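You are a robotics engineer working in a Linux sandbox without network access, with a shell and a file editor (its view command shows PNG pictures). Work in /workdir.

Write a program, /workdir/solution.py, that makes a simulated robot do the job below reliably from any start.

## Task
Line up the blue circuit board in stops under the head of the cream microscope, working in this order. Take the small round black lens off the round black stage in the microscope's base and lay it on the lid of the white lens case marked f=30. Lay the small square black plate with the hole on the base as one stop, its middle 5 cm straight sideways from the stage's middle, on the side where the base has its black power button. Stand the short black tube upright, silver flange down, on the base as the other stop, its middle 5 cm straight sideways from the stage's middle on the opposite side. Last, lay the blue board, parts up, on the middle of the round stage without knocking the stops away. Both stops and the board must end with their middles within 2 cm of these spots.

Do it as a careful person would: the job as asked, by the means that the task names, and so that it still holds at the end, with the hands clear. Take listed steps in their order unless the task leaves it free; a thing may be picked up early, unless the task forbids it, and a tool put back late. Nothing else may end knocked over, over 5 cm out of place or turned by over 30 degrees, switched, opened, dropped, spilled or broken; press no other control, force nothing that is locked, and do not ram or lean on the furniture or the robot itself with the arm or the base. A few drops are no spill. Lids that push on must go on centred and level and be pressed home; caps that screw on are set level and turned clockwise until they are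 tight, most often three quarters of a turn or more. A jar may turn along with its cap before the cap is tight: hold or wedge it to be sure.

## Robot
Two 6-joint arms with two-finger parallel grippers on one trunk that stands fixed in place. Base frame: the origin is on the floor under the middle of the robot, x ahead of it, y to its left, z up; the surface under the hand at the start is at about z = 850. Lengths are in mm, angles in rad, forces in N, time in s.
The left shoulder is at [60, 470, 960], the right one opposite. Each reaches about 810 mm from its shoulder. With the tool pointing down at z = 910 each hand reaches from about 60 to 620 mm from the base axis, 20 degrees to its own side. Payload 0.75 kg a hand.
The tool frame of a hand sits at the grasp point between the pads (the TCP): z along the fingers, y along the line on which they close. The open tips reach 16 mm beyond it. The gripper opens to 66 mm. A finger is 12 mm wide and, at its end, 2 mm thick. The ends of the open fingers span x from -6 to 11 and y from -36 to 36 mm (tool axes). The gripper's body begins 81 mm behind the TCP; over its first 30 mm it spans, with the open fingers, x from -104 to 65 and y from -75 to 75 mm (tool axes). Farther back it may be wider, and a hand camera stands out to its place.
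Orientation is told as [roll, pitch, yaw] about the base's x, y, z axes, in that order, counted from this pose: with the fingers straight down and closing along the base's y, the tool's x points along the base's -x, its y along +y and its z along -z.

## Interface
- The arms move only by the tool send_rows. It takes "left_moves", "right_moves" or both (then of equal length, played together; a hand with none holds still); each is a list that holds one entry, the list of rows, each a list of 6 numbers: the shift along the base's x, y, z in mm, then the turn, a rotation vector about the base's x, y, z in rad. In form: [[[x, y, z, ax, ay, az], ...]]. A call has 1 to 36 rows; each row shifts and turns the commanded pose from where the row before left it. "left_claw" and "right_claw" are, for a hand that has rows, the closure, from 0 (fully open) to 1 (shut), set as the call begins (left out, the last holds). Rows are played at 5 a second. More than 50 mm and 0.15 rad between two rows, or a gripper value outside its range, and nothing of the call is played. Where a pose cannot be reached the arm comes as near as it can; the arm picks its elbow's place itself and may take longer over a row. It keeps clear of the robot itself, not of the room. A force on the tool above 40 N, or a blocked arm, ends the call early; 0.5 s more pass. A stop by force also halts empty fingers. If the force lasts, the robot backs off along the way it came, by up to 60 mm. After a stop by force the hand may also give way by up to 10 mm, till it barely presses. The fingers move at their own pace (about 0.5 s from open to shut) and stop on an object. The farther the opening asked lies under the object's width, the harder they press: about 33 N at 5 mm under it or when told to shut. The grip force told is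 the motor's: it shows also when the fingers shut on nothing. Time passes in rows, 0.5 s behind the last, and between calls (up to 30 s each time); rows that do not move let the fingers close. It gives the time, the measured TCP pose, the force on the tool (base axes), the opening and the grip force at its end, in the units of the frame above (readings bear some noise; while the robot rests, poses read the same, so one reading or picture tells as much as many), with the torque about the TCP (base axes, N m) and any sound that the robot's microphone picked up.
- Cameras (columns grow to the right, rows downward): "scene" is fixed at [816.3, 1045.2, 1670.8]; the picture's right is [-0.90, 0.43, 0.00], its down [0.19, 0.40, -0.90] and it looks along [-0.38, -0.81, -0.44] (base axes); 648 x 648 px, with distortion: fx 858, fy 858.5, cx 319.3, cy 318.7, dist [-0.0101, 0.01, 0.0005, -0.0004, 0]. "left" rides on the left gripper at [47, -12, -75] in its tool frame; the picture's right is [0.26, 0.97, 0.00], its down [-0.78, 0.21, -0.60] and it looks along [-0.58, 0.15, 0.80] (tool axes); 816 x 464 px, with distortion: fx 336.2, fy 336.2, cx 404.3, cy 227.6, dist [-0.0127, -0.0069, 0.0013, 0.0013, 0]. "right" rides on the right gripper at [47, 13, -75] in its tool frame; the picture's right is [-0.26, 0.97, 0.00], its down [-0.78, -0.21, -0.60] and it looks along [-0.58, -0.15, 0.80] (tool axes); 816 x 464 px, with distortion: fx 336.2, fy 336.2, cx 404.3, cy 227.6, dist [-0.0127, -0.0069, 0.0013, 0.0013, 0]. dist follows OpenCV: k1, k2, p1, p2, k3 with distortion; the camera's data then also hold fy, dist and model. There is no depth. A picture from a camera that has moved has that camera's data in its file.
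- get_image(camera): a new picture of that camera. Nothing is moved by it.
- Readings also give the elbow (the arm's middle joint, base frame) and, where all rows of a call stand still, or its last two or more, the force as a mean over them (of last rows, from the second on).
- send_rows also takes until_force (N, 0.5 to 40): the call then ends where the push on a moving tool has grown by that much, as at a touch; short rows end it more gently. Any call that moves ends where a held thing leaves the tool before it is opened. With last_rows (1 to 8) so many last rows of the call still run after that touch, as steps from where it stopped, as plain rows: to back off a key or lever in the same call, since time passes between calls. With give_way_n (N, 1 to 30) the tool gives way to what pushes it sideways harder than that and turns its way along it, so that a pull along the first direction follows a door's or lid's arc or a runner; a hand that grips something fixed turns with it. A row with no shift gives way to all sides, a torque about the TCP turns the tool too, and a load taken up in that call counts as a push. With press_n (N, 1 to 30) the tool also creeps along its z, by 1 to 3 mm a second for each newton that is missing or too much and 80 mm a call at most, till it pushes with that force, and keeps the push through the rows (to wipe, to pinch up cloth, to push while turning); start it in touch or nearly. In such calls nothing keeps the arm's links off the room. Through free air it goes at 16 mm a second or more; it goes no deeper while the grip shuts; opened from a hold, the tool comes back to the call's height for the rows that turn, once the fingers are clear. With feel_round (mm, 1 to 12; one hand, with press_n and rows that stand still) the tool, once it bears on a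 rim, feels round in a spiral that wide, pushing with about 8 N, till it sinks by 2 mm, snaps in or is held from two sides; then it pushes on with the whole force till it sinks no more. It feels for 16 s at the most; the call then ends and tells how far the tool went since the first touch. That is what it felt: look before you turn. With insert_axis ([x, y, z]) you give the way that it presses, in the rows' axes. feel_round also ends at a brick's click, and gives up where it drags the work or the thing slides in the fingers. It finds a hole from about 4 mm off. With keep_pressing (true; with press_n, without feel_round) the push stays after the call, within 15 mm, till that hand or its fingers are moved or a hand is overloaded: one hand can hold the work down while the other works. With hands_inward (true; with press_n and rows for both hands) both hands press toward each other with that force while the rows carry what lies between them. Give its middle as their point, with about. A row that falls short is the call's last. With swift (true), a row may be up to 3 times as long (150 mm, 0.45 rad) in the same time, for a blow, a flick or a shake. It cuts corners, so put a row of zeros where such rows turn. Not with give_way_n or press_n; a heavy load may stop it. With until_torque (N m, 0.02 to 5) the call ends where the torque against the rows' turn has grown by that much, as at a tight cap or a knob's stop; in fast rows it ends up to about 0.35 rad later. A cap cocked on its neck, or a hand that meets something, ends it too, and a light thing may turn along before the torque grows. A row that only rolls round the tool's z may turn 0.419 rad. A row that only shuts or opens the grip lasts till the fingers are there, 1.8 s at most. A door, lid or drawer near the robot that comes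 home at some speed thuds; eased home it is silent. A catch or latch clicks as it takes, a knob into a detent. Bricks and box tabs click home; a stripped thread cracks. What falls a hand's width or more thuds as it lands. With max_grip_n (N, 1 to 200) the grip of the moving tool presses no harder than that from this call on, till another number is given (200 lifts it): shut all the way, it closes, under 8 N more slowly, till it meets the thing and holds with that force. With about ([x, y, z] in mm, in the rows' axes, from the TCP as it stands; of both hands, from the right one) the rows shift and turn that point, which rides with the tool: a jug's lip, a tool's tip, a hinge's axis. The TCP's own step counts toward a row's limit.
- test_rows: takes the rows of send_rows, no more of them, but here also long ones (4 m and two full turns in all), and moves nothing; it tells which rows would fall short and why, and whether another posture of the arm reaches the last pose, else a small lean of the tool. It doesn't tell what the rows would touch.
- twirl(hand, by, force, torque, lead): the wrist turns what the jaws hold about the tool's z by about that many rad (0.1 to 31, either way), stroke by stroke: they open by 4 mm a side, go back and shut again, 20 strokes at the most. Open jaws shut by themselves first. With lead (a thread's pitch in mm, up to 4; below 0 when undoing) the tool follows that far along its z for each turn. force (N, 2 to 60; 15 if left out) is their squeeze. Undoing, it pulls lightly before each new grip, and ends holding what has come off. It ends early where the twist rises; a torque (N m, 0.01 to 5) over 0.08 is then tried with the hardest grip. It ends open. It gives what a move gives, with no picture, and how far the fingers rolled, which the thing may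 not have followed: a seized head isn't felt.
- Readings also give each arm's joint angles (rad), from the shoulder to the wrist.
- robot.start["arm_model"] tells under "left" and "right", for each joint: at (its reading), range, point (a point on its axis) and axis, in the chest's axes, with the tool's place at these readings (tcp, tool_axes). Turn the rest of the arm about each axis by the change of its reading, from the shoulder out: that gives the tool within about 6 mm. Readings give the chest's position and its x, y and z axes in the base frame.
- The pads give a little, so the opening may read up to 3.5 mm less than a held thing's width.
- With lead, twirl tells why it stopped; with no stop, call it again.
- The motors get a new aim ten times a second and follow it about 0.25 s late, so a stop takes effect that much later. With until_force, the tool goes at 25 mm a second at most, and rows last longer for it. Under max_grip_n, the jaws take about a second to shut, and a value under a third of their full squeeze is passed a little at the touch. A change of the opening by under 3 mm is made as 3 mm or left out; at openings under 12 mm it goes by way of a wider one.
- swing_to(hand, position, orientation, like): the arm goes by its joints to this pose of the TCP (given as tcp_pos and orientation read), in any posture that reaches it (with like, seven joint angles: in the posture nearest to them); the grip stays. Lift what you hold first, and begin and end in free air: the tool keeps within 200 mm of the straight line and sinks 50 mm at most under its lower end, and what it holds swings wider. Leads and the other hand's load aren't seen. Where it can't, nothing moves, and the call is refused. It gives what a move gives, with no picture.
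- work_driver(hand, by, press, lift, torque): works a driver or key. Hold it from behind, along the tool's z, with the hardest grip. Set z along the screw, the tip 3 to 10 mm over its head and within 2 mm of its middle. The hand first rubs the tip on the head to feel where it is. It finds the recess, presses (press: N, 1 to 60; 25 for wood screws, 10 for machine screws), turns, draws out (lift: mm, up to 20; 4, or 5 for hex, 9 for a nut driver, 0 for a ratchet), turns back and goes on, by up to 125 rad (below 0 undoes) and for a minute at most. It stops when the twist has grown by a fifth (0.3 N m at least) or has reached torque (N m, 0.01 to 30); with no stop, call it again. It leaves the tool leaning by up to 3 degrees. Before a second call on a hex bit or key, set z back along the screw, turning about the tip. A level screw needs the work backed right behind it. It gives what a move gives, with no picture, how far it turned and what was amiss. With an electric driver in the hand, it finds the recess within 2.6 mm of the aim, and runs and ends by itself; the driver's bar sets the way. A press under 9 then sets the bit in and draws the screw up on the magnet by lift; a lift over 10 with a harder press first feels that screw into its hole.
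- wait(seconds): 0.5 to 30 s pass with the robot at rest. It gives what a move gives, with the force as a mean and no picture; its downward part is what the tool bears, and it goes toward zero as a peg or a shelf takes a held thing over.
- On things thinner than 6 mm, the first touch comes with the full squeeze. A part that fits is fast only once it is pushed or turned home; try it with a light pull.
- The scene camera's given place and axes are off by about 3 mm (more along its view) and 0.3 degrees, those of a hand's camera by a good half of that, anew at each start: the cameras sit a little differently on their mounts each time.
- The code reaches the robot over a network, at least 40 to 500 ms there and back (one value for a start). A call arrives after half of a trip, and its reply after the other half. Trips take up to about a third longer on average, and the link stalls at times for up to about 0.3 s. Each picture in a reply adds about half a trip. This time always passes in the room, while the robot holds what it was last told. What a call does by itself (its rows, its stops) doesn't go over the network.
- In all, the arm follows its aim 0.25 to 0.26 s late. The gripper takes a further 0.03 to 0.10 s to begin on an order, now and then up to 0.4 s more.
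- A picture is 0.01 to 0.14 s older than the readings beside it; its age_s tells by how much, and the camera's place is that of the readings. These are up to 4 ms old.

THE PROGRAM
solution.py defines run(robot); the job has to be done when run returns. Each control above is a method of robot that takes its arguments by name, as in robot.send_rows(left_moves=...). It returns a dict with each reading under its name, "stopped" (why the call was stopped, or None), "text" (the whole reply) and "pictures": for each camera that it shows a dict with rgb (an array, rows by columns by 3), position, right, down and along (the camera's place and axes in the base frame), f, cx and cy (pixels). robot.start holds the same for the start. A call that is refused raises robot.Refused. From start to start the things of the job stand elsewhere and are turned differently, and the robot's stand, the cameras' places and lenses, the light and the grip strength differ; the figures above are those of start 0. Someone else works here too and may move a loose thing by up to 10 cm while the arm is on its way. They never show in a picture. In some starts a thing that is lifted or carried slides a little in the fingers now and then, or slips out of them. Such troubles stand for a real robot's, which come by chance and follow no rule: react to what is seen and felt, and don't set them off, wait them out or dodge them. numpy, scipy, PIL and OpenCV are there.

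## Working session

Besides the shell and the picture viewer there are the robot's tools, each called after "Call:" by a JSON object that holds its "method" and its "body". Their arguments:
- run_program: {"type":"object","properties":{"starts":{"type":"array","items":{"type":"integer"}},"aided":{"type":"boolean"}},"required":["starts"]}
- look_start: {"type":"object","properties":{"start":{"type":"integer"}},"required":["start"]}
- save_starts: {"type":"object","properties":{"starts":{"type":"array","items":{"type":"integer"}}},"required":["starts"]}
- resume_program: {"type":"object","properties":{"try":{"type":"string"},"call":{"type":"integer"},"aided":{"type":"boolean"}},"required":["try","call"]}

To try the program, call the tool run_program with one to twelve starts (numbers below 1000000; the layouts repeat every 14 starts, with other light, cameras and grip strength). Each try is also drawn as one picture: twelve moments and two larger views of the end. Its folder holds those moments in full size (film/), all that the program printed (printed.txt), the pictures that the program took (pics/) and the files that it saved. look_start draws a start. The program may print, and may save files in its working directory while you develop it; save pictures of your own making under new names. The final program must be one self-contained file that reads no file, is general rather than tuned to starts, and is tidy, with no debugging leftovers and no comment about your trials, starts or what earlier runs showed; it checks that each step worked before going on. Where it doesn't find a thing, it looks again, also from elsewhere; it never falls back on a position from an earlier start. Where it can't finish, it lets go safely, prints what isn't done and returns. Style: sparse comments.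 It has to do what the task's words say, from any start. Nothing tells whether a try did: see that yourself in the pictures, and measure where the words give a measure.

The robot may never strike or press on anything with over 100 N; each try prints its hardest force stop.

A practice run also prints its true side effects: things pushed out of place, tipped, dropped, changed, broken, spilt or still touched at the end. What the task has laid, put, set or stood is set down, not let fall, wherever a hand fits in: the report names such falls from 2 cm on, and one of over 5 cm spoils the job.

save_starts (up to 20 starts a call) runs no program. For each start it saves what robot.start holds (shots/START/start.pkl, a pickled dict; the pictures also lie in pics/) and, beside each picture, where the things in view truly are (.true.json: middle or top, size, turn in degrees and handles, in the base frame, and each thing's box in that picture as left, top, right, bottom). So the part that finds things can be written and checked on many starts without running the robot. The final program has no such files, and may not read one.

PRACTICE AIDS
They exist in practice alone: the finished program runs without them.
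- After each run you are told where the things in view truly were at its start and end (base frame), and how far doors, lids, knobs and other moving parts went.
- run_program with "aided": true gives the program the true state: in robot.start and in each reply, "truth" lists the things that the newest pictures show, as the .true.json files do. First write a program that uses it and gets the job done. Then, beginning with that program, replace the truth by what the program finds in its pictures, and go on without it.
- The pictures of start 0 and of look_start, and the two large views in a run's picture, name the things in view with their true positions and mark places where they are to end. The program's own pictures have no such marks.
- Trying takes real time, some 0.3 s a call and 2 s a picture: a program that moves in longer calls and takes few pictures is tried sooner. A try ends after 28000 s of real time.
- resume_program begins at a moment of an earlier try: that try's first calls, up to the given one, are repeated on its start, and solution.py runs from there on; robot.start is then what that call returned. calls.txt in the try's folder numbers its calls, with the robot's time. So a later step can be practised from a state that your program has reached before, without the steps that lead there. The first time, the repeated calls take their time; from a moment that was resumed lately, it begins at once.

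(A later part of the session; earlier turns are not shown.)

```bash
cd /workdir && ls -la . src runs | head -100 && cat src/a_base.py src/b_kin.py
```

```text
.:
total 148
drwxr-xr-x  8 agent agent  4096 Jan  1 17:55 .
drwxr-xr-x 22 root  root   4096 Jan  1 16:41 ..
-rw-r--r--  1 agent agent  2073 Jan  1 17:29 dev.py
-rw-r--r--  1 agent agent   522 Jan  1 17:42 f1.py
-rw-r--r--  1 agent agent  2417 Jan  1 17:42 f2.py
-rw-r--r--  1 agent agent   772 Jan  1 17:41 g0.py
-rw-r--r--  1 agent agent   927 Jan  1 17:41 g1.py
-rw-r--r--  1 agent agent  1137 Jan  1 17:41 k1.py
-rw-r--r--  1 agent agent   846 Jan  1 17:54 k2.py
-rw-r--r--  1 agent agent  1085 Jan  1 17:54 k3.py
-rw-r--r--  1 agent agent   928 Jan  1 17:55 k4.py
-rw-r--r--  1 agent agent  1323 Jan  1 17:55 k5.py
-rw-r--r--  1 agent agent  1149 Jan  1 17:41 kin0.py
-rw-r--r--  1 agent agent  8460 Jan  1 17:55 lib.py
-rw-r--r--  1 agent agent   514 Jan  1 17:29 m1.py
-rw-r--r--  1 agent agent   190 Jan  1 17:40 m2.py
-rw-r--r--  1 agent agent   577 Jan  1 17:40 m3.py
-rw-r--r--  1 agent agent  1617 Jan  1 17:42 m4.py
-rw-r--r--  1 agent agent   923 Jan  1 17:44 m5.py
-rw-r--r--  1 agent agent  1513 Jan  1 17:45 m6.py
-rw-r--r--  1 agent agent   711 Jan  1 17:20 mont.py
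-rw-r--r--  1 agent agent  1243 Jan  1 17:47 p1.py
drwxr-xr-x  2 agent agent  4096 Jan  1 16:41 pics
-rw-r--r--  1 agent agent  1614 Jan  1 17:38 probe_common.py
drwxr-xr-x  8 agent agent  4096 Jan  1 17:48 runs
drwxr-xr-x 42 agent agent  4096 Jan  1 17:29 shots
-rw-r--r--  1 agent agent 10146 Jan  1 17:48 solution.py
drwxr-xr-x  2 agent agent  4096 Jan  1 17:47 src
drwxr-xr-x  3 agent agent  4096 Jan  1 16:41 start0
-rw-r--r--  1 agent agent   633 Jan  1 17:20 tab.py
drwxr-xr-x  2 agent agent  4096 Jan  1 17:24 v
-rw-r--r--  1 agent agent  5746 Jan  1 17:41 vis0.py

runs:
total 32
drwxr-xr-x 8 agent agent 4096 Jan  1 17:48 .
drwxr-xr-x 8 agent agent 4096 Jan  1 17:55 ..
drwxr-xr-x 4 agent agent 4096 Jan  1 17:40 003_start11
drwxr-xr-x 4 agent agent 4096 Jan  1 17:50 004_start0
drwxr-xr-x 4 agent agent 4096 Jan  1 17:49 004_start10
drwxr-xr-x 4 agent agent 4096 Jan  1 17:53 004_start12
drwxr-xr-x 4 agent agent 4096 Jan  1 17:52 004_start6
drwxr-xr-x 4 agent agent 4096 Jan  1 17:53 004_start7

src:
total 24
drwxr-xr-x 2 agent agent 4096 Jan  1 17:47 .
drwxr-xr-x 8 agent agent 4096 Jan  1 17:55 ..
-rw-r--r-- 1 agent agent 1658 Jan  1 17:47 a_base.py
-rw-r--r-- 1 agent agent 4910 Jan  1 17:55 b_kin.py
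-rw-r--r-- 1 agent agent 1892 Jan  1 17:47 e_room.py
"""Lines up the circuit board between two stops on the microscope's stage.

Lengths are in mm, in the base frame. The holes of the optical table tell where a hand's camera
truly is; that corrects the arm's readings and places the things that the camera sees.
"""
from dataclasses import dataclass, replace
from itertools import product

import cv2
import numpy as np
from scipy.ndimage import gaussian_filter1d, map_coordinates
from scipy.optimize import least_squares
from scipy.spatial import cKDTree
from scipy.spatial.transform import Rotation

TABLE = 850.0
DECK = TABLE + 62.0
HOLE_PITCH = 25.0
STAGE_RADIUS = 44.0
OPEN = 66.0
UP = np.array([0.0, 0.0, 1.0])


class Trouble(Exception):
    """A step did not work; it may be tried again."""


def rotation(vector):
    return cv2.Rodrigues(np.asarray(vector, float))[0]


def rotvec(R):
    return Rotation.from_matrix(R).as_rotvec()


def about(axis, angle):
    angle = np.asarray(angle, float)
    i, j = (axis + 1) % 3, (axis + 2) % 3
    R = np.zeros(angle.shape + (3, 3))
    R[..., axis, axis] = 1
    R[..., i, i] = R[..., j, j] = np.cos(angle)
    R[..., j, i] = np.sin(angle)
    R[..., i, j] = -np.sin(angle)
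    return R


def squared_up(R):
    u, _, vt = np.linalg.svd(R)
    return u @ vt


def wrap(value, period=2 * np.pi):
    return (value + period / 2) % period - period / 2


def heading(angle):
    return np.array([np.cos(angle), np.sin(angle), 0.0])


def corners(lo, hi):
    return np.array(list(product(*zip(lo, hi))), float)


def ring(radius, z, x=0.0, n=24):
    a = np.arange(n) * 2 * np.pi / n
    return np.c_[x + radius * np.cos(a), radius * np.sin(a), np.full(n, z)]


# ---------------------------------------------------------------- arm and hand

UPPER_ARM, ELBOW_BEND, FOREARM, HAND = 305.94, 0.1974, 300.0, 199.7
LOWEST = np.array([-3.054, -1.815, 0.035, -3.054, 0.0, -3.054])
HIGHEST = np.array([3.054, 1.222, 3.107, 3.054, 2.199, 3.054])
SIDE = {"left": 1.0, "right": -1.0}
SHOULDER = {side: np.array([60.0, 470.0 * s, 960.0]) for side, s in SIDE.items()}
PAD = np.array([4.0, 0.0, 10.0])
TIPS = np.array([[9.1, 0.0, 15.6], [-0.4, 0.0, 13.9]])


def forward(side, q):
    """TCP, tool axes, wrist and elbow at the joint angles q (any leading shape)."""
    q = np.asarray(q, float)
    waist = about(2, q[..., 0])
    elbow = SHOULDER[side] + UPPER_ARM * (waist @ about(1, q[..., 1] + ELBOW_BEND))[..., 2]
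    forearm = waist @ about(1, q[..., 1] + q[..., 2])
    wrist = elbow + FOREARM * forearm[..., 2]
    R = forearm @ about(2, q[..., 3]) @ about(1, q[..., 4]) @ about(2, q[..., 5])
    return wrist + HAND * R[..., 2], R, wrist, elbow


def inverse(side, p, R):
    """Joint angles with the elbow up and the wrist bent one way; NaN where out of reach."""
    w = p - HAND * R[..., 2] - SHOULDER[side]
    cos = ((w * w).sum(-1) - UPPER_ARM ** 2 - FOREARM ** 2) / (2 * UPPER_ARM * FOREARM)
    bend = np.arccos(np.where(np.abs(cos) <= 1, cos, np.nan))
    waist = np.arctan2(w[..., 1], w[..., 0])
    lift = (np.arctan2(np.hypot(w[..., 0], w[..., 1]), w[..., 2])
            - np.arctan2(FOREARM * np.sin(bend), UPPER_ARM + FOREARM * np.cos(bend)))
    M = np.swapaxes(about(2, waist) @ about(1, lift + bend), -1, -2) @ R
    return np.stack([waist, lift - ELBOW_BEND, bend + ELBOW_BEND, np.arctan2(M[..., 1, 2], M[..., 0, 2]),
                     np.arccos(np.clip(M[..., 2, 2], -1, 1)), np.arctan2(M[..., 2, 1], -M[..., 2, 0])], -1)


def joint_room(q):
    """How far the joints are from their stops, a straight elbow and a straight wrist."""
    room = np.minimum(q - LOWEST - [0, 0, 0.42, 0, 0.12, 0], HIGHEST - q).min(-1)
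    return np.nan_to_num(room, nan=-1.0)


def attitude(azimuth, tilt):
    """Tool axes: camera on the side of the azimuth, fingers leaning that way by tilt."""
    return about(2, azimuth) @ about(1, -np.asarray(tilt)) @ np.diag([1.0, -1.0, -1.0])


def camera_mount(side):
    s = SIDE[side]
    axes = [[0.2561 * s, -0.7759, -0.5766], [0.9667, 0.2056 * s, 0.1527 * s], [0.0, -0.5965, 0.8026]]
    return np.array([47.15, -12.43 * s, -75.45]), squared_up(np.array(axes))


def finger(width):
    """Points on the finger at +y, in tool axes."""
    return np.array([[9, 0, 15.6], [-0.4, 0, 14], [9, 2, 15.6], [-0.4, 2, 14], [13, 0, 2], [-5, 0, 2], [13, 8, 2],
                     [-5, 8, 2], [18, 1, -12], [-10, 1, -12], [18, 14, -12], [-10, 14, -12], [24, 2, -28],
                     [-17, 2, -28], [24, 21, -28], [-17, 21, -28], [33, 5, -48], [-27, 5, -48], [33, 28, -48],
                     [-27, 28, -48]]) + [0, width / 2, 0]


def hand_body(side):
    """Balls (x, y, z, radius in tool axes) that outline the gripper's body and what is mounted on it."""
    place, axes = camera_mount(side)
    camera = corners([-8, -8, -17], [8, 8, -1]) @ axes.T + place
    block = np.array(list(product([-23, 0, 23], [-23.5, 0, 23.5], [-14, 14]))) @ about(1, 0.436).T + [-87.5, 0, -113.5]
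    rail = [(x * (1 if abs(y) < 60 else 0.72), y, z) for x, y, z in product([-30, 30], range(-75, 76, 25), [-72, -98])]
    sharp = np.vstack([camera, block, rail])
    return np.vstack([np.c_[sharp, np.zeros(len(sharp))],
                      [[-48, 0, -110, 18], [0, 0, -120, 34], [0, 0, -155, 40], [0, 0, -195, 44]]])


HAND_BODY = {side: hand_body(side) for side in SIDE}


def arm_balls(side, q, width):
    """Balls round the fingers (the first 40), the hand and the arm: centres (..., n, 3) and radii."""
    p, R, wrist, elbow = forward(side, q)
    one = finger(width)
    hand = np.vstack([one, one * [1, -1, 1], HAND_BODY[side][:, :3]])
    t = np.linspace(0.15, 1, 7)[:, None]
    parts = [p[..., None, :] + hand @ np.swapaxes(R, -1, -2),
             wrist[..., None, :] * (1 - t) + elbow[..., None, :] * t]
    return np.concatenate(parts, -2), np.r_[np.zeros(40), HAND_BODY[side][:, 3], np.full(7, 42.0)]


def weight_torques(side, q):
    """Rough torque (N m) of the arm's own weight on each joint."""
    p, R, wrist, elbow = forward(side, q)
    across = about(2, q[0])[:, 1]
    along = (wrist - elbow) / FOREARM
    bend = (about(2, q[0]) @ about(1, q[1] + q[2]) @ about(2, q[3]))[:, 1]
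    masses = [(0.8, 0.8 * elbow + 0.2 * SHOULDER[side]), (0.8, 0.4 * elbow + 0.6 * wrist), (0.85, p + R @ [-15, 0, -105])]
    joints = [(UP, SHOULDER[side], 0), (across, SHOULDER[side], 0), (across, elbow, 1),
              (along, wrist, 2), (bend, wrist, 2), (R[:, 2], wrist, 2)]
    return np.array([sum(-0.00981 * m * np.cross(axis, at - point)[2] for m, at in masses[first:])
                     for axis, point, first in joints])
```

```bash
cd /workdir && cat src/e_room.py vis0.py dev.py mont.py
```

```text
# ---------------------------------------------------------------- clearances

def box_gap(P, lo, hi):
    d = np.maximum(np.asarray(lo) - P, P - np.asarray(hi))
    return np.linalg.norm(np.maximum(d, 0), axis=-1) + np.minimum(d.max(-1), 0)


def post_gap(P, centre, radius, bottom, top):
    a = np.hypot(P[..., 0] - centre[0], P[..., 1] - centre[1]) - radius
    b = np.maximum(bottom - P[..., 2], P[..., 2] - top)
    return np.hypot(np.maximum(a, 0), np.maximum(b, 0)) + np.minimum(np.maximum(a, b), 0)


def rod_gap(P, a, b, radius):
    a, b = np.asarray(a, float), np.asarray(b, float)
    t = np.clip((P - a) @ (b - a) / ((b - a) @ (b - a)), 0, 1)
    return np.linalg.norm(P - a - t[..., None] * (b - a), axis=-1) - radius


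def floor_gap(P, stage):
    """Distance from what things stand on: the table and the microscope's base."""
    return np.minimum(P[..., 2] - TABLE, box_gap(P - stage, (-102, -95, -80), (160, 95, 0)))


def fixture_gap(P, stage):
    """Distance from the microscope's upper parts, the gear and shelves beside it and the arms' pedestals."""
    L = P - stage
    gaps = [post_gap(L, (0, 0), 23, 113, 170),
            box_gap(L, (-27, -37, 157), (100, 37, 253)),
            box_gap(L, (30, -52, 175), (70, 52, 220)),
            box_gap(L, (102, -48, 0), (155, 30, 272)),
            box_gap(L, (-108, 55, -50), (-100, 85, -18)),
            rod_gap(np.concatenate([L[..., :1], np.abs(L[..., 1:2]), L[..., 2:]], -1), (8, 24, 245), (-54, 30, 333), 21),
            box_gap(L, (36, 100, -80), (125, 320, -32)),
            box_gap(L, (120, 100, -80), (400, 420, 10)),
            box_gap(L, (10, -400, -80), (70, -240, -44)),
            box_gap(L, (-35, -850, -80), (300, -495, 150)),
            box_gap(L, (190, -2000, 60), (600, 2000, 900))]
    gaps += [post_gap(P, shoulder, 85, 700, 985) for shoulder in SHOULDER.values()]
    return np.min(gaps, 0)

import cv2
import numpy as np
from scipy.spatial import cKDTree
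from scipy.spatial.transform import Rotation as Rot

TABLE = 850.0
PITCH = 25.0


def rotation(vector):
    return cv2.Rodrigues(np.asarray(vector, float))[0]


def rotvec(R):
    return Rot.from_matrix(R).as_rotvec()


def squared_up(R):
    u, _, vt = np.linalg.svd(R)
    return u @ vt


class View:
    def __init__(self, picture):
        self.rgb = np.asarray(picture["rgb"], np.uint8)
        self.grey = self.rgb.astype(np.float32).mean(2)
        self.o = np.array(picture["position"], float)
        self.R = squared_up(np.array([picture[k] for k in ("right", "down", "along")], float).T)
        self.f = np.array([picture["f"], picture.get("fy", picture["f"])], float)
        self.c = np.array([picture["cx"], picture["cy"]], float)
        self.dist = np.array(picture.get("dist", np.zeros(5)), float)
        self.free = np.ones(self.grey.shape, np.uint8)

    def pixels(self, cam):
        z = np.maximum(cam[..., 2], 1e-3)
        x, y = np.clip(cam[..., 0] / z, -1.7, 1.7), np.clip(cam[..., 1] / z, -1.2, 1.2)
        k1, k2, p1, p2, k3 = self.dist
        r = x * x + y * y
        g = 1 + r * (k1 + r * (k2 + r * k3))
        u = x * g + 2 * p1 * x * y + p2 * (r + 2 * x * x)
        v = y * g + p1 * (r + 2 * y * y) + 2 * p2 * x * y
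        return np.stack([u, v], -1) * self.f + self.c

    def project(self, points):
        return self.pixels((np.asarray(points, float) - self.o) @ self.R)

    def top(self, xs, ys, z, image=None):
        X, Y = np.meshgrid(xs, ys, indexing="ij")
        uv = self.project(np.stack([X, Y, np.full(X.shape, z)], -1)).astype(np.float32)
        image = self.grey if image is None else image
        flat = cv2.remap(image, uv[..., 0], uv[..., 1], cv2.INTER_LINEAR, borderMode=cv2.BORDER_REPLICATE)
        return flat, cv2.remap(self.free, uv[..., 0], uv[..., 1], cv2.INTER_NEAREST) > 0


def find_holes(view, centre, half):
    step = 1.0
    xs, ys = (np.arange(c - half, c + half, step) for c in centre[:2])
    flat, seen = view.top(xs, ys, TABLE)
    g = np.log(flat + 6)
    core = cv2.GaussianBlur(g, (0, 0), 1.5)
    rim = np.min([np.roll(core, (int(round(7 * np.cos(a))), int(round(7 * np.sin(a)))), (0, 1))
                  for a in np.arange(10) * np.pi / 5], 0)
    blob = cv2.GaussianBlur(g, (0, 0), 4) - core
    peak = (blob == cv2.dilate(blob, np.ones((9, 9), np.uint8))) & (rim - core > 0.10)
    peak &= cv2.erode(seen.astype(np.uint8), np.ones((13, 13), np.uint8), borderValue=0) > 0
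    i, j = np.nonzero(peak)
    di = (blob[i + 1, j] - blob[i - 1, j]) / (2 * (2 * blob[i, j] - blob[i + 1, j] - blob[i - 1, j]) + 1e-9)
    dj = (blob[i, j + 1] - blob[i, j - 1]) / (2 * (2 * blob[i, j] - blob[i, j + 1] - blob[i, j - 1]) + 1e-9)
    return np.c_[xs[i] + di * step, ys[j] + dj * step]


def number_holes(holes):
    tree = cKDTree(holes)
    steps = np.array([(1, 0), (0, 1), (-1, 0), (0, -1)])
    gaps, near = tree.query(holes[:, None] + PITCH * steps)
    best, used = {}, set()
    for seed in np.argsort(gaps.sum(1))[:40]:
        if seed in used or np.sort(gaps[seed])[2] > 8:
            continue
        number = {seed: (0, 0)}
        basis = {seed: np.eye(2) * PITCH}
        for axis in (0, 1):
            k = axis if gaps[seed, axis] < gaps[seed, axis + 2] else axis + 2
            basis[seed][axis] = (holes[near[seed, k]] - holes[seed]) * (1 if k < 2 else -1)
        queue = [seed]
        for a in queue:
            miss, found = tree.query(holes[a] + steps @ basis[a])
            for k, b in enumerate(found):
                if miss[k] < 3.5 and b not in number:
                    number[b] = tuple(number[a] + steps[k])
                    basis[b] = basis[a].copy()
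                    basis[b][k % 2] = 0.5 * (basis[a][k % 2] + (holes[b] - holes[a]) * (1 if k < 2 else -1))
                    queue.append(b)
        used |= set(number)
        if len(number) > len(best):
            best = number
    return np.array(list(best), int), np.array(list(best.values()), float)


def fit_grid(view, centre, half):
    """Turns and shifts the view until the table's holes lie on a square grid; gives the grid's phase."""
    holes = find_holes(view, centre, half)
    if len(holes) < 12:
        return None
    which, number = number_holes(holes)
    if len(which) < 10 or np.ptp(number, axis=0).min() < 2:
        return None
    rays = (np.c_[holes, np.full(len(holes), TABLE)] - view.o) @ view.R
    R, o = view.R.copy(), view.o.copy()
    phase = np.mean(holes[which] - PITCH * number, 0)

    def land(R, z):
        d = rays @ R.T
        return o[:2] + d[:, :2] * ((TABLE - z) / np.minimum(d[:, 2:], -1e-3))

    for n in range(12):
        at = land(R, o[2])
        if n >= 5:
            number = np.round((at - phase) / PITCH)
            which = np.nonzero(np.hypot(*(at - phase - PITCH * number).T) < 3)[0]
            number = number[which]
            if len(which) < 10:
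                return None
        miss = at[which] - phase - PITCH * number
        J = np.zeros((len(which), 2, 6))
        for k in range(3):
            J[..., k] = (land(rotation(np.eye(3)[k] * 1e-4) @ R, o[2]) - at)[which] / 1e-4
        J[..., 3] = (land(R, o[2] + 0.1) - at)[which] / 0.1
        J[..., 4:] = -np.eye(2)
        w = np.repeat(1 / np.sqrt(1 + (miss ** 2).sum(1) / (16 if n < 3 else 1.5)), 2)
        J = J.reshape(-1, 6) * w[:, None]
        d = np.linalg.lstsq(J, -miss.ravel() * w, rcond=None)[0]
        R, o[2], phase = rotation(d[:3]) @ R, o[2] + d[3], phase + d[4:]
    rms = np.sqrt(np.mean(miss ** 2))
    return dict(R=R, o=o, phase=phase % PITCH, n=len(which), rms=rms, sd=np.sqrt(np.diag(np.linalg.pinv(J.T @ J))) * max(rms, 0.5), miss=miss, number=number)
import json,pickle,numpy as np,cv2
from mont import mont
def load(s):
    d=pickle.load(open(f'shots/{s}/start.pkl','rb'))
    T={}
    for c in ('scene','right','left'):
        for t in json.load(open(f'shots/{s}/pics/000_{c}.true.json'))['things']:
            T.setdefault(t['name'],t)
    return d,T
def Rof(p): 
    R=np.array([p['right'],p['down'],p['along']],float)
    u,_,vt=np.linalg.svd(R); return u@vt
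def proj(p,X):
    X=np.asarray(X,float).reshape(-1,3)
    c=(X-np.array(p['position']))@Rof(p).T
    x,y=c[:,0]/c[:,2],c[:,1]/c[:,2]
    k1,k2,p1,p2,k3=p['dist']; r=x*x+y*y; g=1+k1*r+k2*r*r
    xd=x*g+2*p1*x*y+p2*(r+2*x*x); yd=y*g+p1*(r+2*y*y)+2*p2*x*y
    return np.c_[p['f']*xd+p['cx'],p['fy']*yd+p['cy']]
def virtual(p,target,fov_mm,n,up=(0,0,1)):
    """re-render the picture as a camera looking at target, upright"""
    o=np.array(p['position'],float); a=np.array(target,float)-o; D=np.linalg.norm(a); a/=D
    r=np.cross(a,up); r/=np.linalg.norm(r); dn=np.cross(a,r)
    f=n*D/fov_mm
    u,v=np.meshgrid(np.arange(n)-n/2,np.arange(n)-n/2)
    X=o+(a*f+u[...,None]*r+v[...,None]*dn)
    m=proj(p,X).reshape(n,n,2).astype(np.float32)
    im=cv2.remap(np.ascontiguousarray(p['rgb'][...,::-1]),m[...,0],m[...,1],cv2.INTER_CUBIC)
    return im,dict(position=o,right=r,down=dn,along=a,f=f,fy=f,cx=n/2,cy=n/2,dist=np.zeros(5))
def line(im,p,P,col=(0,255,0),closed=False):
    q=proj(p,P); cv2.polylines(im,[np.round(q*16).astype(np.int32)],closed,col,1,cv2.LINE_AA,4)
def box(im,p,lo,hi,R=np.eye(3),t=np.zeros(3),col=(0,255,0)):
    c=np.array([[x,y,z] for x in(lo[0],hi[0]) for y in(lo[1],hi[1]) for z in(lo[2],hi[2])],float)@R.T+t
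    for a,b in[(0,1),(2,3),(4,5),(6,7),(0,2),(1,3),(4,6),(5,7),(0,4),(1,5),(2,6),(3,7)]: line(im,p,c[[a,b]],col)
def circ(im,p,c,r,n=(0,0,1),col=(0,255,0)):
    n=np.array(n,float);n/=np.linalg.norm(n);a=np.cross(n,[0.3,1,0.01]);a/=np.linalg.norm(a);b=np.cross(n,a)
    t=np.linspace(0,2*np.pi,40)[:,None]; line(im,p,np.array(c)+r*(np.cos(t)*a+np.sin(t)*b),col)
def gam(im,g=0.6): return (255*(im/255.)**g).astype(np.uint8)
import sys,cv2,numpy as np
def mont(ims,cols,scale=1.0):
    ims=[cv2.resize(i,None,fx=scale,fy=scale,interpolation=cv2.INTER_AREA if scale<1 else cv2.INTER_CUBIC) for i in ims]
    h=max(i.shape[0] for i in ims);w=max(i.shape[1] for i in ims)
    rows=(len(ims)+cols-1)//cols
    out=np.zeros((rows*h,cols*w,3),np.uint8)
    for k,i in enumerate(ims):
        out[(k//cols)*h:(k//cols)*h+i.shape[0],(k%cols)*w:(k%cols)*w+i.shape[1]]=i
    return out
if __name__=='__main__':
    out,cols,scale=sys.argv[1],int(sys.argv[2]),float(sys.argv[3])
    ims=[]
    for f in sys.argv[4:]:
        i=cv2.imread(f); cv2.putText(i,f[-28:],(5,15),0,0.5,(0,255,0),1); ims.append(i)
    cv2.imwrite(out,mont(ims,cols,scale))
```

```bash
cd /workdir && cat f2.py p1.py k5.py; cat solution.py
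```

```text
from dev import *
from vis0 import *
from probe_common import Rread
from scipy.optimize import least_squares
from scipy.ndimage import map_coordinates
np.set_printoptions(precision=2,suppress=True,linewidth=200)
V=[]
for s in range(40):
    d,T=load(s)
    for c in('right','left'):
        v=View(d['pictures'][c]);R=Rread(d[c+'_orientation']);t=np.array(d[c+'_tcp_pos'])
        v.o=R.T@(v.o-t);v.R=R.T@v.R;v.side=c;v.g=np.log(cv2.GaussianBlur(v.grey,(0,0),1)+8);V.append(v)
for c in('right','left'):
    print(c,np.mean([v.o for v in V if v.side==c],0),np.std([v.o for v in V if v.side==c],0),np.round(np.mean([v.R for v in V if v.side==c],0),4).tolist())
v=V[0]
def tri(a,b):
    def r(x): return np.r_[v.project(x*[1,-1,1])-a,v.project(x)-b]
    f=least_squares(r,[0,33,16.]);return f.x,f.fun
print(tri([293,179],[515,123]),tri([307,203],[512,153]))
def pts(m):
    A,B=m[0:3],m[3:6];C=np.array([m[6],m[7],-25]);D=np.array([m[8],m[9],-25]);out=[]
    for sg in(1,-1):
        for a,b,ts in((C,A,np.linspace(.1,.95,14)),(A,B,[.3,.5,.7]),(B,D,np.linspace(.08,.9,14))):
            for t in ts: out.append(((a+(b-a)*t)*[1,sg,1],(b-a)*[1,sg,1]/np.linalg.norm(b-a),sg))
    return [np.array(z) for z in zip(*out)]
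def edges(v,m,sh,rng):
    P,Tn,sg=pts(m);u=v.project(P-sh);t=v.project(P-sh+Tn*.1)-u;t/=np.linalg.norm(t,axis=1)[:,None];n=np.c_[-t[:,1],t[:,0]]*sg[:,None]
    k=np.arange(-rng,rng+.1,.25);S=u[:,None]+k[None,:,None]*n[:,None];g=map_coordinates(v.grey,[S[...,1],S[...,0]],order=1,mode='nearest')
    from scipy.ndimage import gaussian_filter1d
    dg=gaussian_filter1d(g,4,axis=1,order=1)/(np.sort(g,1)[:,3:4]+15);j=dg.argmax(1)
    return u+k[j][:,None]*n,n,dg.max(1)
m=np.r_[tri([293,179],[515,123])[0],tri([307,203],[512,153])[0],22,42,-18,34]
SH=np.zeros((len(V),3))
for it in range(6):
    E=[]
    for i,v in enumerate(V):
        for rng in((14,8,4) if it<3 else (4,)):
            e,n,w=edges(v,m,SH[i],rng);P=pts(m)[0];w=(w>.03)*1.
            f=least_squares(lambda s:np.r_[w*((v.project(P-s)-e)*n).sum(1),s/5],SH[i],loss='cauchy',f_scale=.7);SH[i]=f.x
        E.append((e,n,w))
    mean=[SH[0::2].mean(0),SH[1::2].mean(0)];SH-=SH.mean(0)*[1,0,1]
    def r(m):
        P=pts(m)[0];return np.concatenate([w*((v.project(P-s)-e)*n).sum(1) for v,s,(e,n,w) in zip(V,SH,E)])
    f=least_squares(r,m,loss='cauchy',f_scale=.7);m=f.x;print(m,np.median(abs(f.fun)),mean,SH.std(0))
print(SH[22],SH[0:8])
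from lib import *
from dev import load
np.set_printoptions(precision=2,suppress=True,linewidth=200)
def ev(side,G,z0,tilt,S,w,tipgap):
    az=np.radians(np.arange(-180,180,10));R=attitude(az,np.radians(tilt))
    p=np.r_[G,0]-R@PAD;p[:,2]=z0+tipgap-(TIPS@R[0].T)[:,2].min()
    q=inverse(side,p,R);jr=joint_room(q);P,r=arm_balls(side,np.nan_to_num(q),w)
    g=np.minimum((fixture_gap(P,S)-r).min(1),(floor_gap(P,S)-r)[:,40:].min(1))
    o=''
    for j,c,qq in zip(jr,g,q):
        o+='.' if j<0.1 else '-' if c<4 else (str(min(9,int(c//2))) if qq[5]>0 else 'abcdefghij'[min(9,int(c//2))])
    return o
import sys
for s in range(14):
    d,T=load(s);S=np.array(T['microscope stage']['top']);print('--',s,S,{round(T[n]['foot_top_z'][0]) for n in('lens case','cage plate')})
    c=lambda n:np.array(T[n]['centre'][:2])
    for side in SIDE:
        if np.linalg.norm(S-SHOULDER[side])>760: continue
        for n,a,za,b,zb,tilt,tg in[('lens',S[:2],DECK,c('lens case'),871,50,3),('plate',c('cage plate'),850,S[:2]+[0,54],DECK,40,2),('tube',c('post holder'),850,S[:2]+[0,-54],DECK,44,15),('board',c('photodiode board')+[-22,0],850,S[:2]+[-22,0],DECK,41,5)]:
            print(side[0],'%-5s'%n,ev(side,a,za,tilt,S,50,tg),ev(side,b,zb,tilt,S,50,tg))
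from lib import *
import pickle,vis0
np.set_printoptions(precision=2,suppress=True,linewidth=200)
for s in(0,7,12,6):
    D=pickle.load(open(f'runs/004_start{s}/log.pkl','rb'));L=D['log'];side=D['side'];S=D['S'];co,cR=camera_mount(side);E=[];sg=np.zeros(6)
    for a,b in zip(L,L[1:]):
        d=b['q']-a['q'];sg=np.clip(sg+d/0.002,-1,1)
        if 'pic' not in b: continue
        v=vis0.View(b['pic']);h=v.o[2]-850;ax=v.R[:,2];g=vis0.fit_grid(v,v.o[:2]+ax[:2]*h,np.clip(h*1.2,130,300))
        if g is None or g['n']<25: continue
        R=v.R@cR.T;q=inverse(side,v.o-R@co,R)
        E.append((q,g,weight_torques(side,q),sg.copy()))
    for name,use in(('offs',(0,0)),('grav',(1,0)),('grav+back',(1,1))):
      def res(x,xy=1):
        o=[]
        for q,g,G,sg in E:
            p,R,_,_=forward(side,q+x[:6]+use[0]*x[12:18]*G+use[1]*x[18:24]*sg);c=p+R@(co+x[6:9]);e=c-g['o'];e[:2]=wrap(e[:2]+g['phase']-S[:2]-12.5,25)*xy
            o+=[e,rotvec(R@cR@rotation(x[9:12])@g['R'].T)*200]
        return np.r_[np.concatenate(o),x[6:9]/2,x[9:12]/0.003,x[:6]/.1,x[12:18]/.03,x[18:]/.01]
      x=least_squares(res,np.zeros(24),args=(0,)).x;f=least_squares(res,x);x=f.x
      print(s,name,len(E),'off',np.degrees(x[:6]),'mount',x[6:9],'grav',np.degrees(x[12:18]),'back',np.degrees(x[18:]),'rms',f.fun[:-24].reshape(-1,6).std(0))
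"""Lines up the circuit board between two stops on the microscope's stage.

Lengths are in mm, in the base frame. The holes of the optical table tell where a hand's camera
truly is; that corrects the arm's readings and places the things that the camera sees.
"""
from dataclasses import dataclass, replace
from itertools import product

import cv2
import numpy as np
from scipy.ndimage import gaussian_filter1d, map_coordinates
from scipy.optimize import least_squares
from scipy.spatial import cKDTree
from scipy.spatial.transform import Rotation

TABLE = 850.0
DECK = TABLE + 62.0
HOLE_PITCH = 25.0
STAGE_RADIUS = 44.0
OPEN = 66.0
UP = np.array([0.0, 0.0, 1.0])


class Trouble(Exception):
    """A step did not work; it may be tried again."""


def rotation(vector):
    return cv2.Rodrigues(np.asarray(vector, float))[0]


def rotvec(R):
    return Rotation.from_matrix(R).as_rotvec()


def about(axis, angle):
    angle = np.asarray(angle, float)
    i, j = (axis + 1) % 3, (axis + 2) % 3
    R = np.zeros(angle.shape + (3, 3))
    R[..., axis, axis] = 1
    R[..., i, i] = R[..., j, j] = np.cos(angle)
    R[..., j, i] = np.sin(angle)
    R[..., i, j] = -np.sin(angle)
    return R


def squared_up(R):
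    u, _, vt = np.linalg.svd(R)
    return u @ vt


def wrap(value, period=2 * np.pi):
    return (value + period / 2) % period - period / 2


def heading(angle):
    return np.array([np.cos(angle), np.sin(angle), 0.0])


def corners(lo, hi):
    return np.array(list(product(*zip(lo, hi))), float)


def ring(radius, z, x=0.0, n=24):
    a = np.arange(n) * 2 * np.pi / n
    return np.c_[x + radius * np.cos(a), radius * np.sin(a), np.full(n, z)]


# ---------------------------------------------------------------- arm and hand

UPPER_ARM, ELBOW_BEND, FOREARM, HAND = 305.94, 0.1974, 300.0, 199.7
LOWEST = np.array([-3.054, -1.815, 0.035, -3.054, 0.0, -3.054])
HIGHEST = np.array([3.054, 1.222, 3.107, 3.054, 2.199, 3.054])
SIDE = {"left": 1.0, "right": -1.0}
SHOULDER = {side: np.array([60.0, 470.0 * s, 960.0]) for side, s in SIDE.items()}
PAD = np.array([4.0, 0.0, 10.0])
TIPS = np.array([[9.1, 0.0, 15.6], [-0.4, 0.0, 13.9]])


def forward(side, q):
    """TCP, tool axes, wrist and elbow at the joint angles q (any leading shape)."""
    q = np.asarray(q, float)
    waist = about(2, q[..., 0])
    elbow = SHOULDER[side] + UPPER_ARM * (waist @ about(1, q[..., 1] + ELBOW_BEND))[..., 2]
    forearm = waist @ about(1, q[..., 1] + q[..., 2])
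    wrist = elbow + FOREARM * forearm[..., 2]
    R = forearm @ about(2, q[..., 3]) @ about(1, q[..., 4]) @ about(2, q[..., 5])
    return wrist + HAND * R[..., 2], R, wrist, elbow


def inverse(side, p, R):
    """Joint angles with the elbow up and the wrist bent one way; NaN where out of reach."""
    w = p - HAND * R[..., 2] - SHOULDER[side]
    cos = ((w * w).sum(-1) - UPPER_ARM ** 2 - FOREARM ** 2) / (2 * UPPER_ARM * FOREARM)
    bend = np.arccos(np.where(np.abs(cos) <= 1, cos, np.nan))
    waist = np.arctan2(w[..., 1], w[..., 0])
    lift = (np.arctan2(np.hypot(w[..., 0], w[..., 1]), w[..., 2])
            - np.arctan2(FOREARM * np.sin(bend), UPPER_ARM + FOREARM * np.cos(bend)))
    M = np.swapaxes(about(2, waist) @ about(1, lift + bend), -1, -2) @ R
    return np.stack([waist, lift - ELBOW_BEND, bend + ELBOW_BEND, np.arctan2(M[..., 1, 2], M[..., 0, 2]),
                     np.arccos(np.clip(M[..., 2, 2], -1, 1)), np.arctan2(M[..., 2, 1], -M[..., 2, 0])], -1)


def joint_room(q):
    """How far the joints are from their stops, a straight elbow and a straight wrist."""
    room = np.minimum(q - LOWEST - [0, 0, 0.42, 0, 0.12, 0], HIGHEST - q).min(-1)
    return np.nan_to_num(room, nan=-1.0)


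def attitude(azimuth, tilt):
    """Tool axes: camera on the side of the azimuth, fingers leaning that way by tilt."""
    return about(2, azimuth) @ about(1, -np.asarray(tilt)) @ np.diag([1.0, -1.0, -1.0])


def camera_mount(side):
    s = SIDE[side]
    axes = [[0.2561 * s, -0.7759, -0.5766], [0.9667, 0.2056 * s, 0.1527 * s], [0.0, -0.5965, 0.8026]]
    return np.array([47.15, -12.43 * s, -75.45]), squared_up(np.array(axes))


def finger(width):
    """Points on the finger at +y, in tool axes."""
    return np.array([[9, 0, 15.6], [-0.4, 0, 14], [9, 2, 15.6], [-0.4, 2, 14], [13, 0, 2], [-5, 0, 2], [13, 8, 2],
                     [-5, 8, 2], [18, 1, -12], [-10, 1, -12], [18, 14, -12], [-10, 14, -12], [24, 2, -28],
                     [-17, 2, -28], [24, 21, -28], [-17, 21, -28], [33, 5, -48], [-27, 5, -48], [33, 28, -48],
                     [-27, 28, -48]]) + [0, width / 2, 0]


def hand_body(side):
    """Balls (x, y, z, radius in tool axes) that outline the gripper's body and what is mounted on it."""
    place, axes = camera_mount(side)
    camera = corners([-8, -8, -17], [8, 8, -1]) @ axes.T + place
    block = np.array(list(product([-23, 0, 23], [-23.5, 0, 23.5], [-14, 14]))) @ about(1, 0.436).T + [-87.5, 0, -113.5]
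    rail = [(x * (1 if abs(y) < 60 else 0.72), y, z) for x, y, z in product([-30, 30], range(-75, 76, 25), [-72, -98])]
    sharp = np.vstack([camera, block, rail])
    return np.vstack([np.c_[sharp, np.zeros(len(sharp))],
                      [[-48, 0, -110, 18], [0, 0, -120, 34], [0, 0, -155, 40], [0, 0, -195, 44]]])


HAND_BODY = {side: hand_body(side) for side in SIDE}


def arm_balls(side, q, width):
    """Balls round the fingers (the first 40), the hand and the arm: centres (..., n, 3) and radii."""
    p, R, wrist, elbow = forward(side, q)
    one = finger(width)
    hand = np.vstack([one, one * [1, -1, 1], HAND_BODY[side][:, :3]])
    t = np.linspace(0.15, 1, 7)[:, None]
    parts = [p[..., None, :] + hand @ np.swapaxes(R, -1, -2),
             wrist[..., None, :] * (1 - t) + elbow[..., None, :] * t]
    return np.concatenate(parts, -2), np.r_[np.zeros(40), HAND_BODY[side][:, 3], np.full(7, 42.0)]


# ---------------------------------------------------------------- clearances

def box_gap(P, lo, hi):
    d = np.maximum(np.asarray(lo) - P, P - np.asarray(hi))
    return np.linalg.norm(np.maximum(d, 0), axis=-1) + np.minimum(d.max(-1), 0)


def post_gap(P, centre, radius, bottom, top):
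    a = np.hypot(P[..., 0] - centre[0], P[..., 1] - centre[1]) - radius
    b = np.maximum(bottom - P[..., 2], P[..., 2] - top)
    return np.hypot(np.maximum(a, 0), np.maximum(b, 0)) + np.minimum(np.maximum(a, b), 0)


def rod_gap(P, a, b, radius):
    a, b = np.asarray(a, float), np.asarray(b, float)
    t = np.clip((P - a) @ (b - a) / ((b - a) @ (b - a)), 0, 1)
    return np.linalg.norm(P - a - t[..., None] * (b - a), axis=-1) - radius


def floor_gap(P, stage):
    """Distance from what things stand on: the table and the microscope's base."""
    return np.minimum(P[..., 2] - TABLE, box_gap(P - stage, (-102, -95, -80), (160, 95, 0)))


def fixture_gap(P, stage):
    """Distance from the microscope's upper parts, the gear and shelves beside it and the arms' pedestals."""
    L = P - stage
    gaps = [post_gap(L, (0, 0), 23, 113, 170),
            box_gap(L, (-27, -37, 157), (100, 37, 253)),
            box_gap(L, (30, -52, 175), (70, 52, 220)),
            box_gap(L, (102, -48, 0), (155, 30, 272)),
            box_gap(L, (-108, 55, -50), (-100, 85, -18)),
            rod_gap(np.concatenate([L[..., :1], np.abs(L[..., 1:2]), L[..., 2:]], -1), (8, 24, 245), (-54, 30, 333), 21),
            box_gap(L, (36, 100, -80), (125, 320, -32)),
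            box_gap(L, (120, 100, -80), (400, 420, 10)),
            box_gap(L, (10, -400, -80), (70, -240, -44)),
            box_gap(L, (-35, -850, -80), (300, -495, 150)),
            box_gap(L, (190, -2000, 60), (600, 2000, 900))]
    gaps += [post_gap(P, shoulder, 85, 700, 985) for shoulder in SHOULDER.values()]
    return np.min(gaps, 0)

import pickle
R0=np.diag([-1.,1,-1])
def readq(o,side):
    return inverse(side,np.array(o[side+'_tcp_pos']),Rotation.from_euler('xyz',o[side+'_orientation']).as_matrix()@R0)
class A:
    def __init__(s,robot,side): s.r=robot;s.side=side;s.c=readq(robot.start,side);s.log=[]
    def go(s,q,rest=2,step=25,tag='',pic=False):
        P,R,_,_=forward(s.side,np.linspace(s.c,q,60))
        n=int(max(1,np.ceil(np.linalg.norm(np.diff(P,axis=0),axis=1).max()*59/step),np.ceil(abs(q-s.c).max()/0.1),np.ceil(max(np.linalg.norm(rotvec(b@a.T)) for a,b in zip(R,R[1:]))*59/0.13)))
        P,R,_,_=forward(s.side,np.linspace(s.c,q,n+1))
        rows=[list(np.r_[P[i+1]-P[i],rotvec(R[i+1]@R[i].T)]) for i in range(n)]+[[0]*6]*rest
        while rows:
            o=s.r.send_rows(**{s.side+'_moves':[rows[:36]]});rows=rows[36:]
            if o['stopped']: print(o['stopped'])
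        rec=dict(tag=tag,c0=s.c,c=q,q=readq(o,s.side),j=o[s.side+'_joint angles'],F=o[s.side+'_contact_force'],M=o[s.side+'_moment'],t=o['time'],n=n,rest=rest)
        s.c=q
        if pic: rec['pic']=s.r.get_image(camera=s.side)['pictures'][s.side]
        s.log.append(rec)
def run(robot):
    rng=np.random.default_rng(int(abs(robot.start['right_tcp_pos'][0]*10)))
    T={t['name']:t for t in robot.start['truth']} if isinstance(robot.start['truth'],list) else {t['name']:t for t in robot.start['truth']['things']}
    S=np.array(T['microscope stage']['top'])
    arms={s:A(robot,s) for s in SIDE}
    for s,a in arms.items(): a.go(np.array([0,-0.45,1.7,0,1.85,0]),tag='park')
    side='left' if S[1]>=0 else 'right';a=arms[side];k=0
    for _ in range(5000):
        p=S+[rng.uniform(-260,-60),rng.uniform(-250,250),rng.uniform(10,110)]
        q=inverse(side,p,attitude(rng.uniform(-1.2,1.2),rng.uniform(.3,.9)))
        if joint_room(q)<0.2: continue
        P,r=arm_balls(side,np.linspace(a.c,q,50),66)
        if (fixture_gap(P,S)-r).min()<40 or (floor_gap(P,S)-r).min()<30 or (P[...,2]-r).min()<915: continue
        a.go(q,tag='big',pic=True);k+=1
        a.go(q,tag='wait',rest=3)
        for j in range(7):
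            p,R,_,_=forward(side,q);q2=inverse(side,p+rng.normal(size=3)*rng.choice([2,5]),rotation(rng.normal(size=3)*0.012)@R)
            if joint_room(q2)>0.1:a.go(q2,tag='small',rest=int(rng.choice([0,2])),pic=j==6)
        if k==14:break
    pickle.dump(dict(S=S,side=side,log=a.log,start=robot.start),open('log.pkl','wb'))
```

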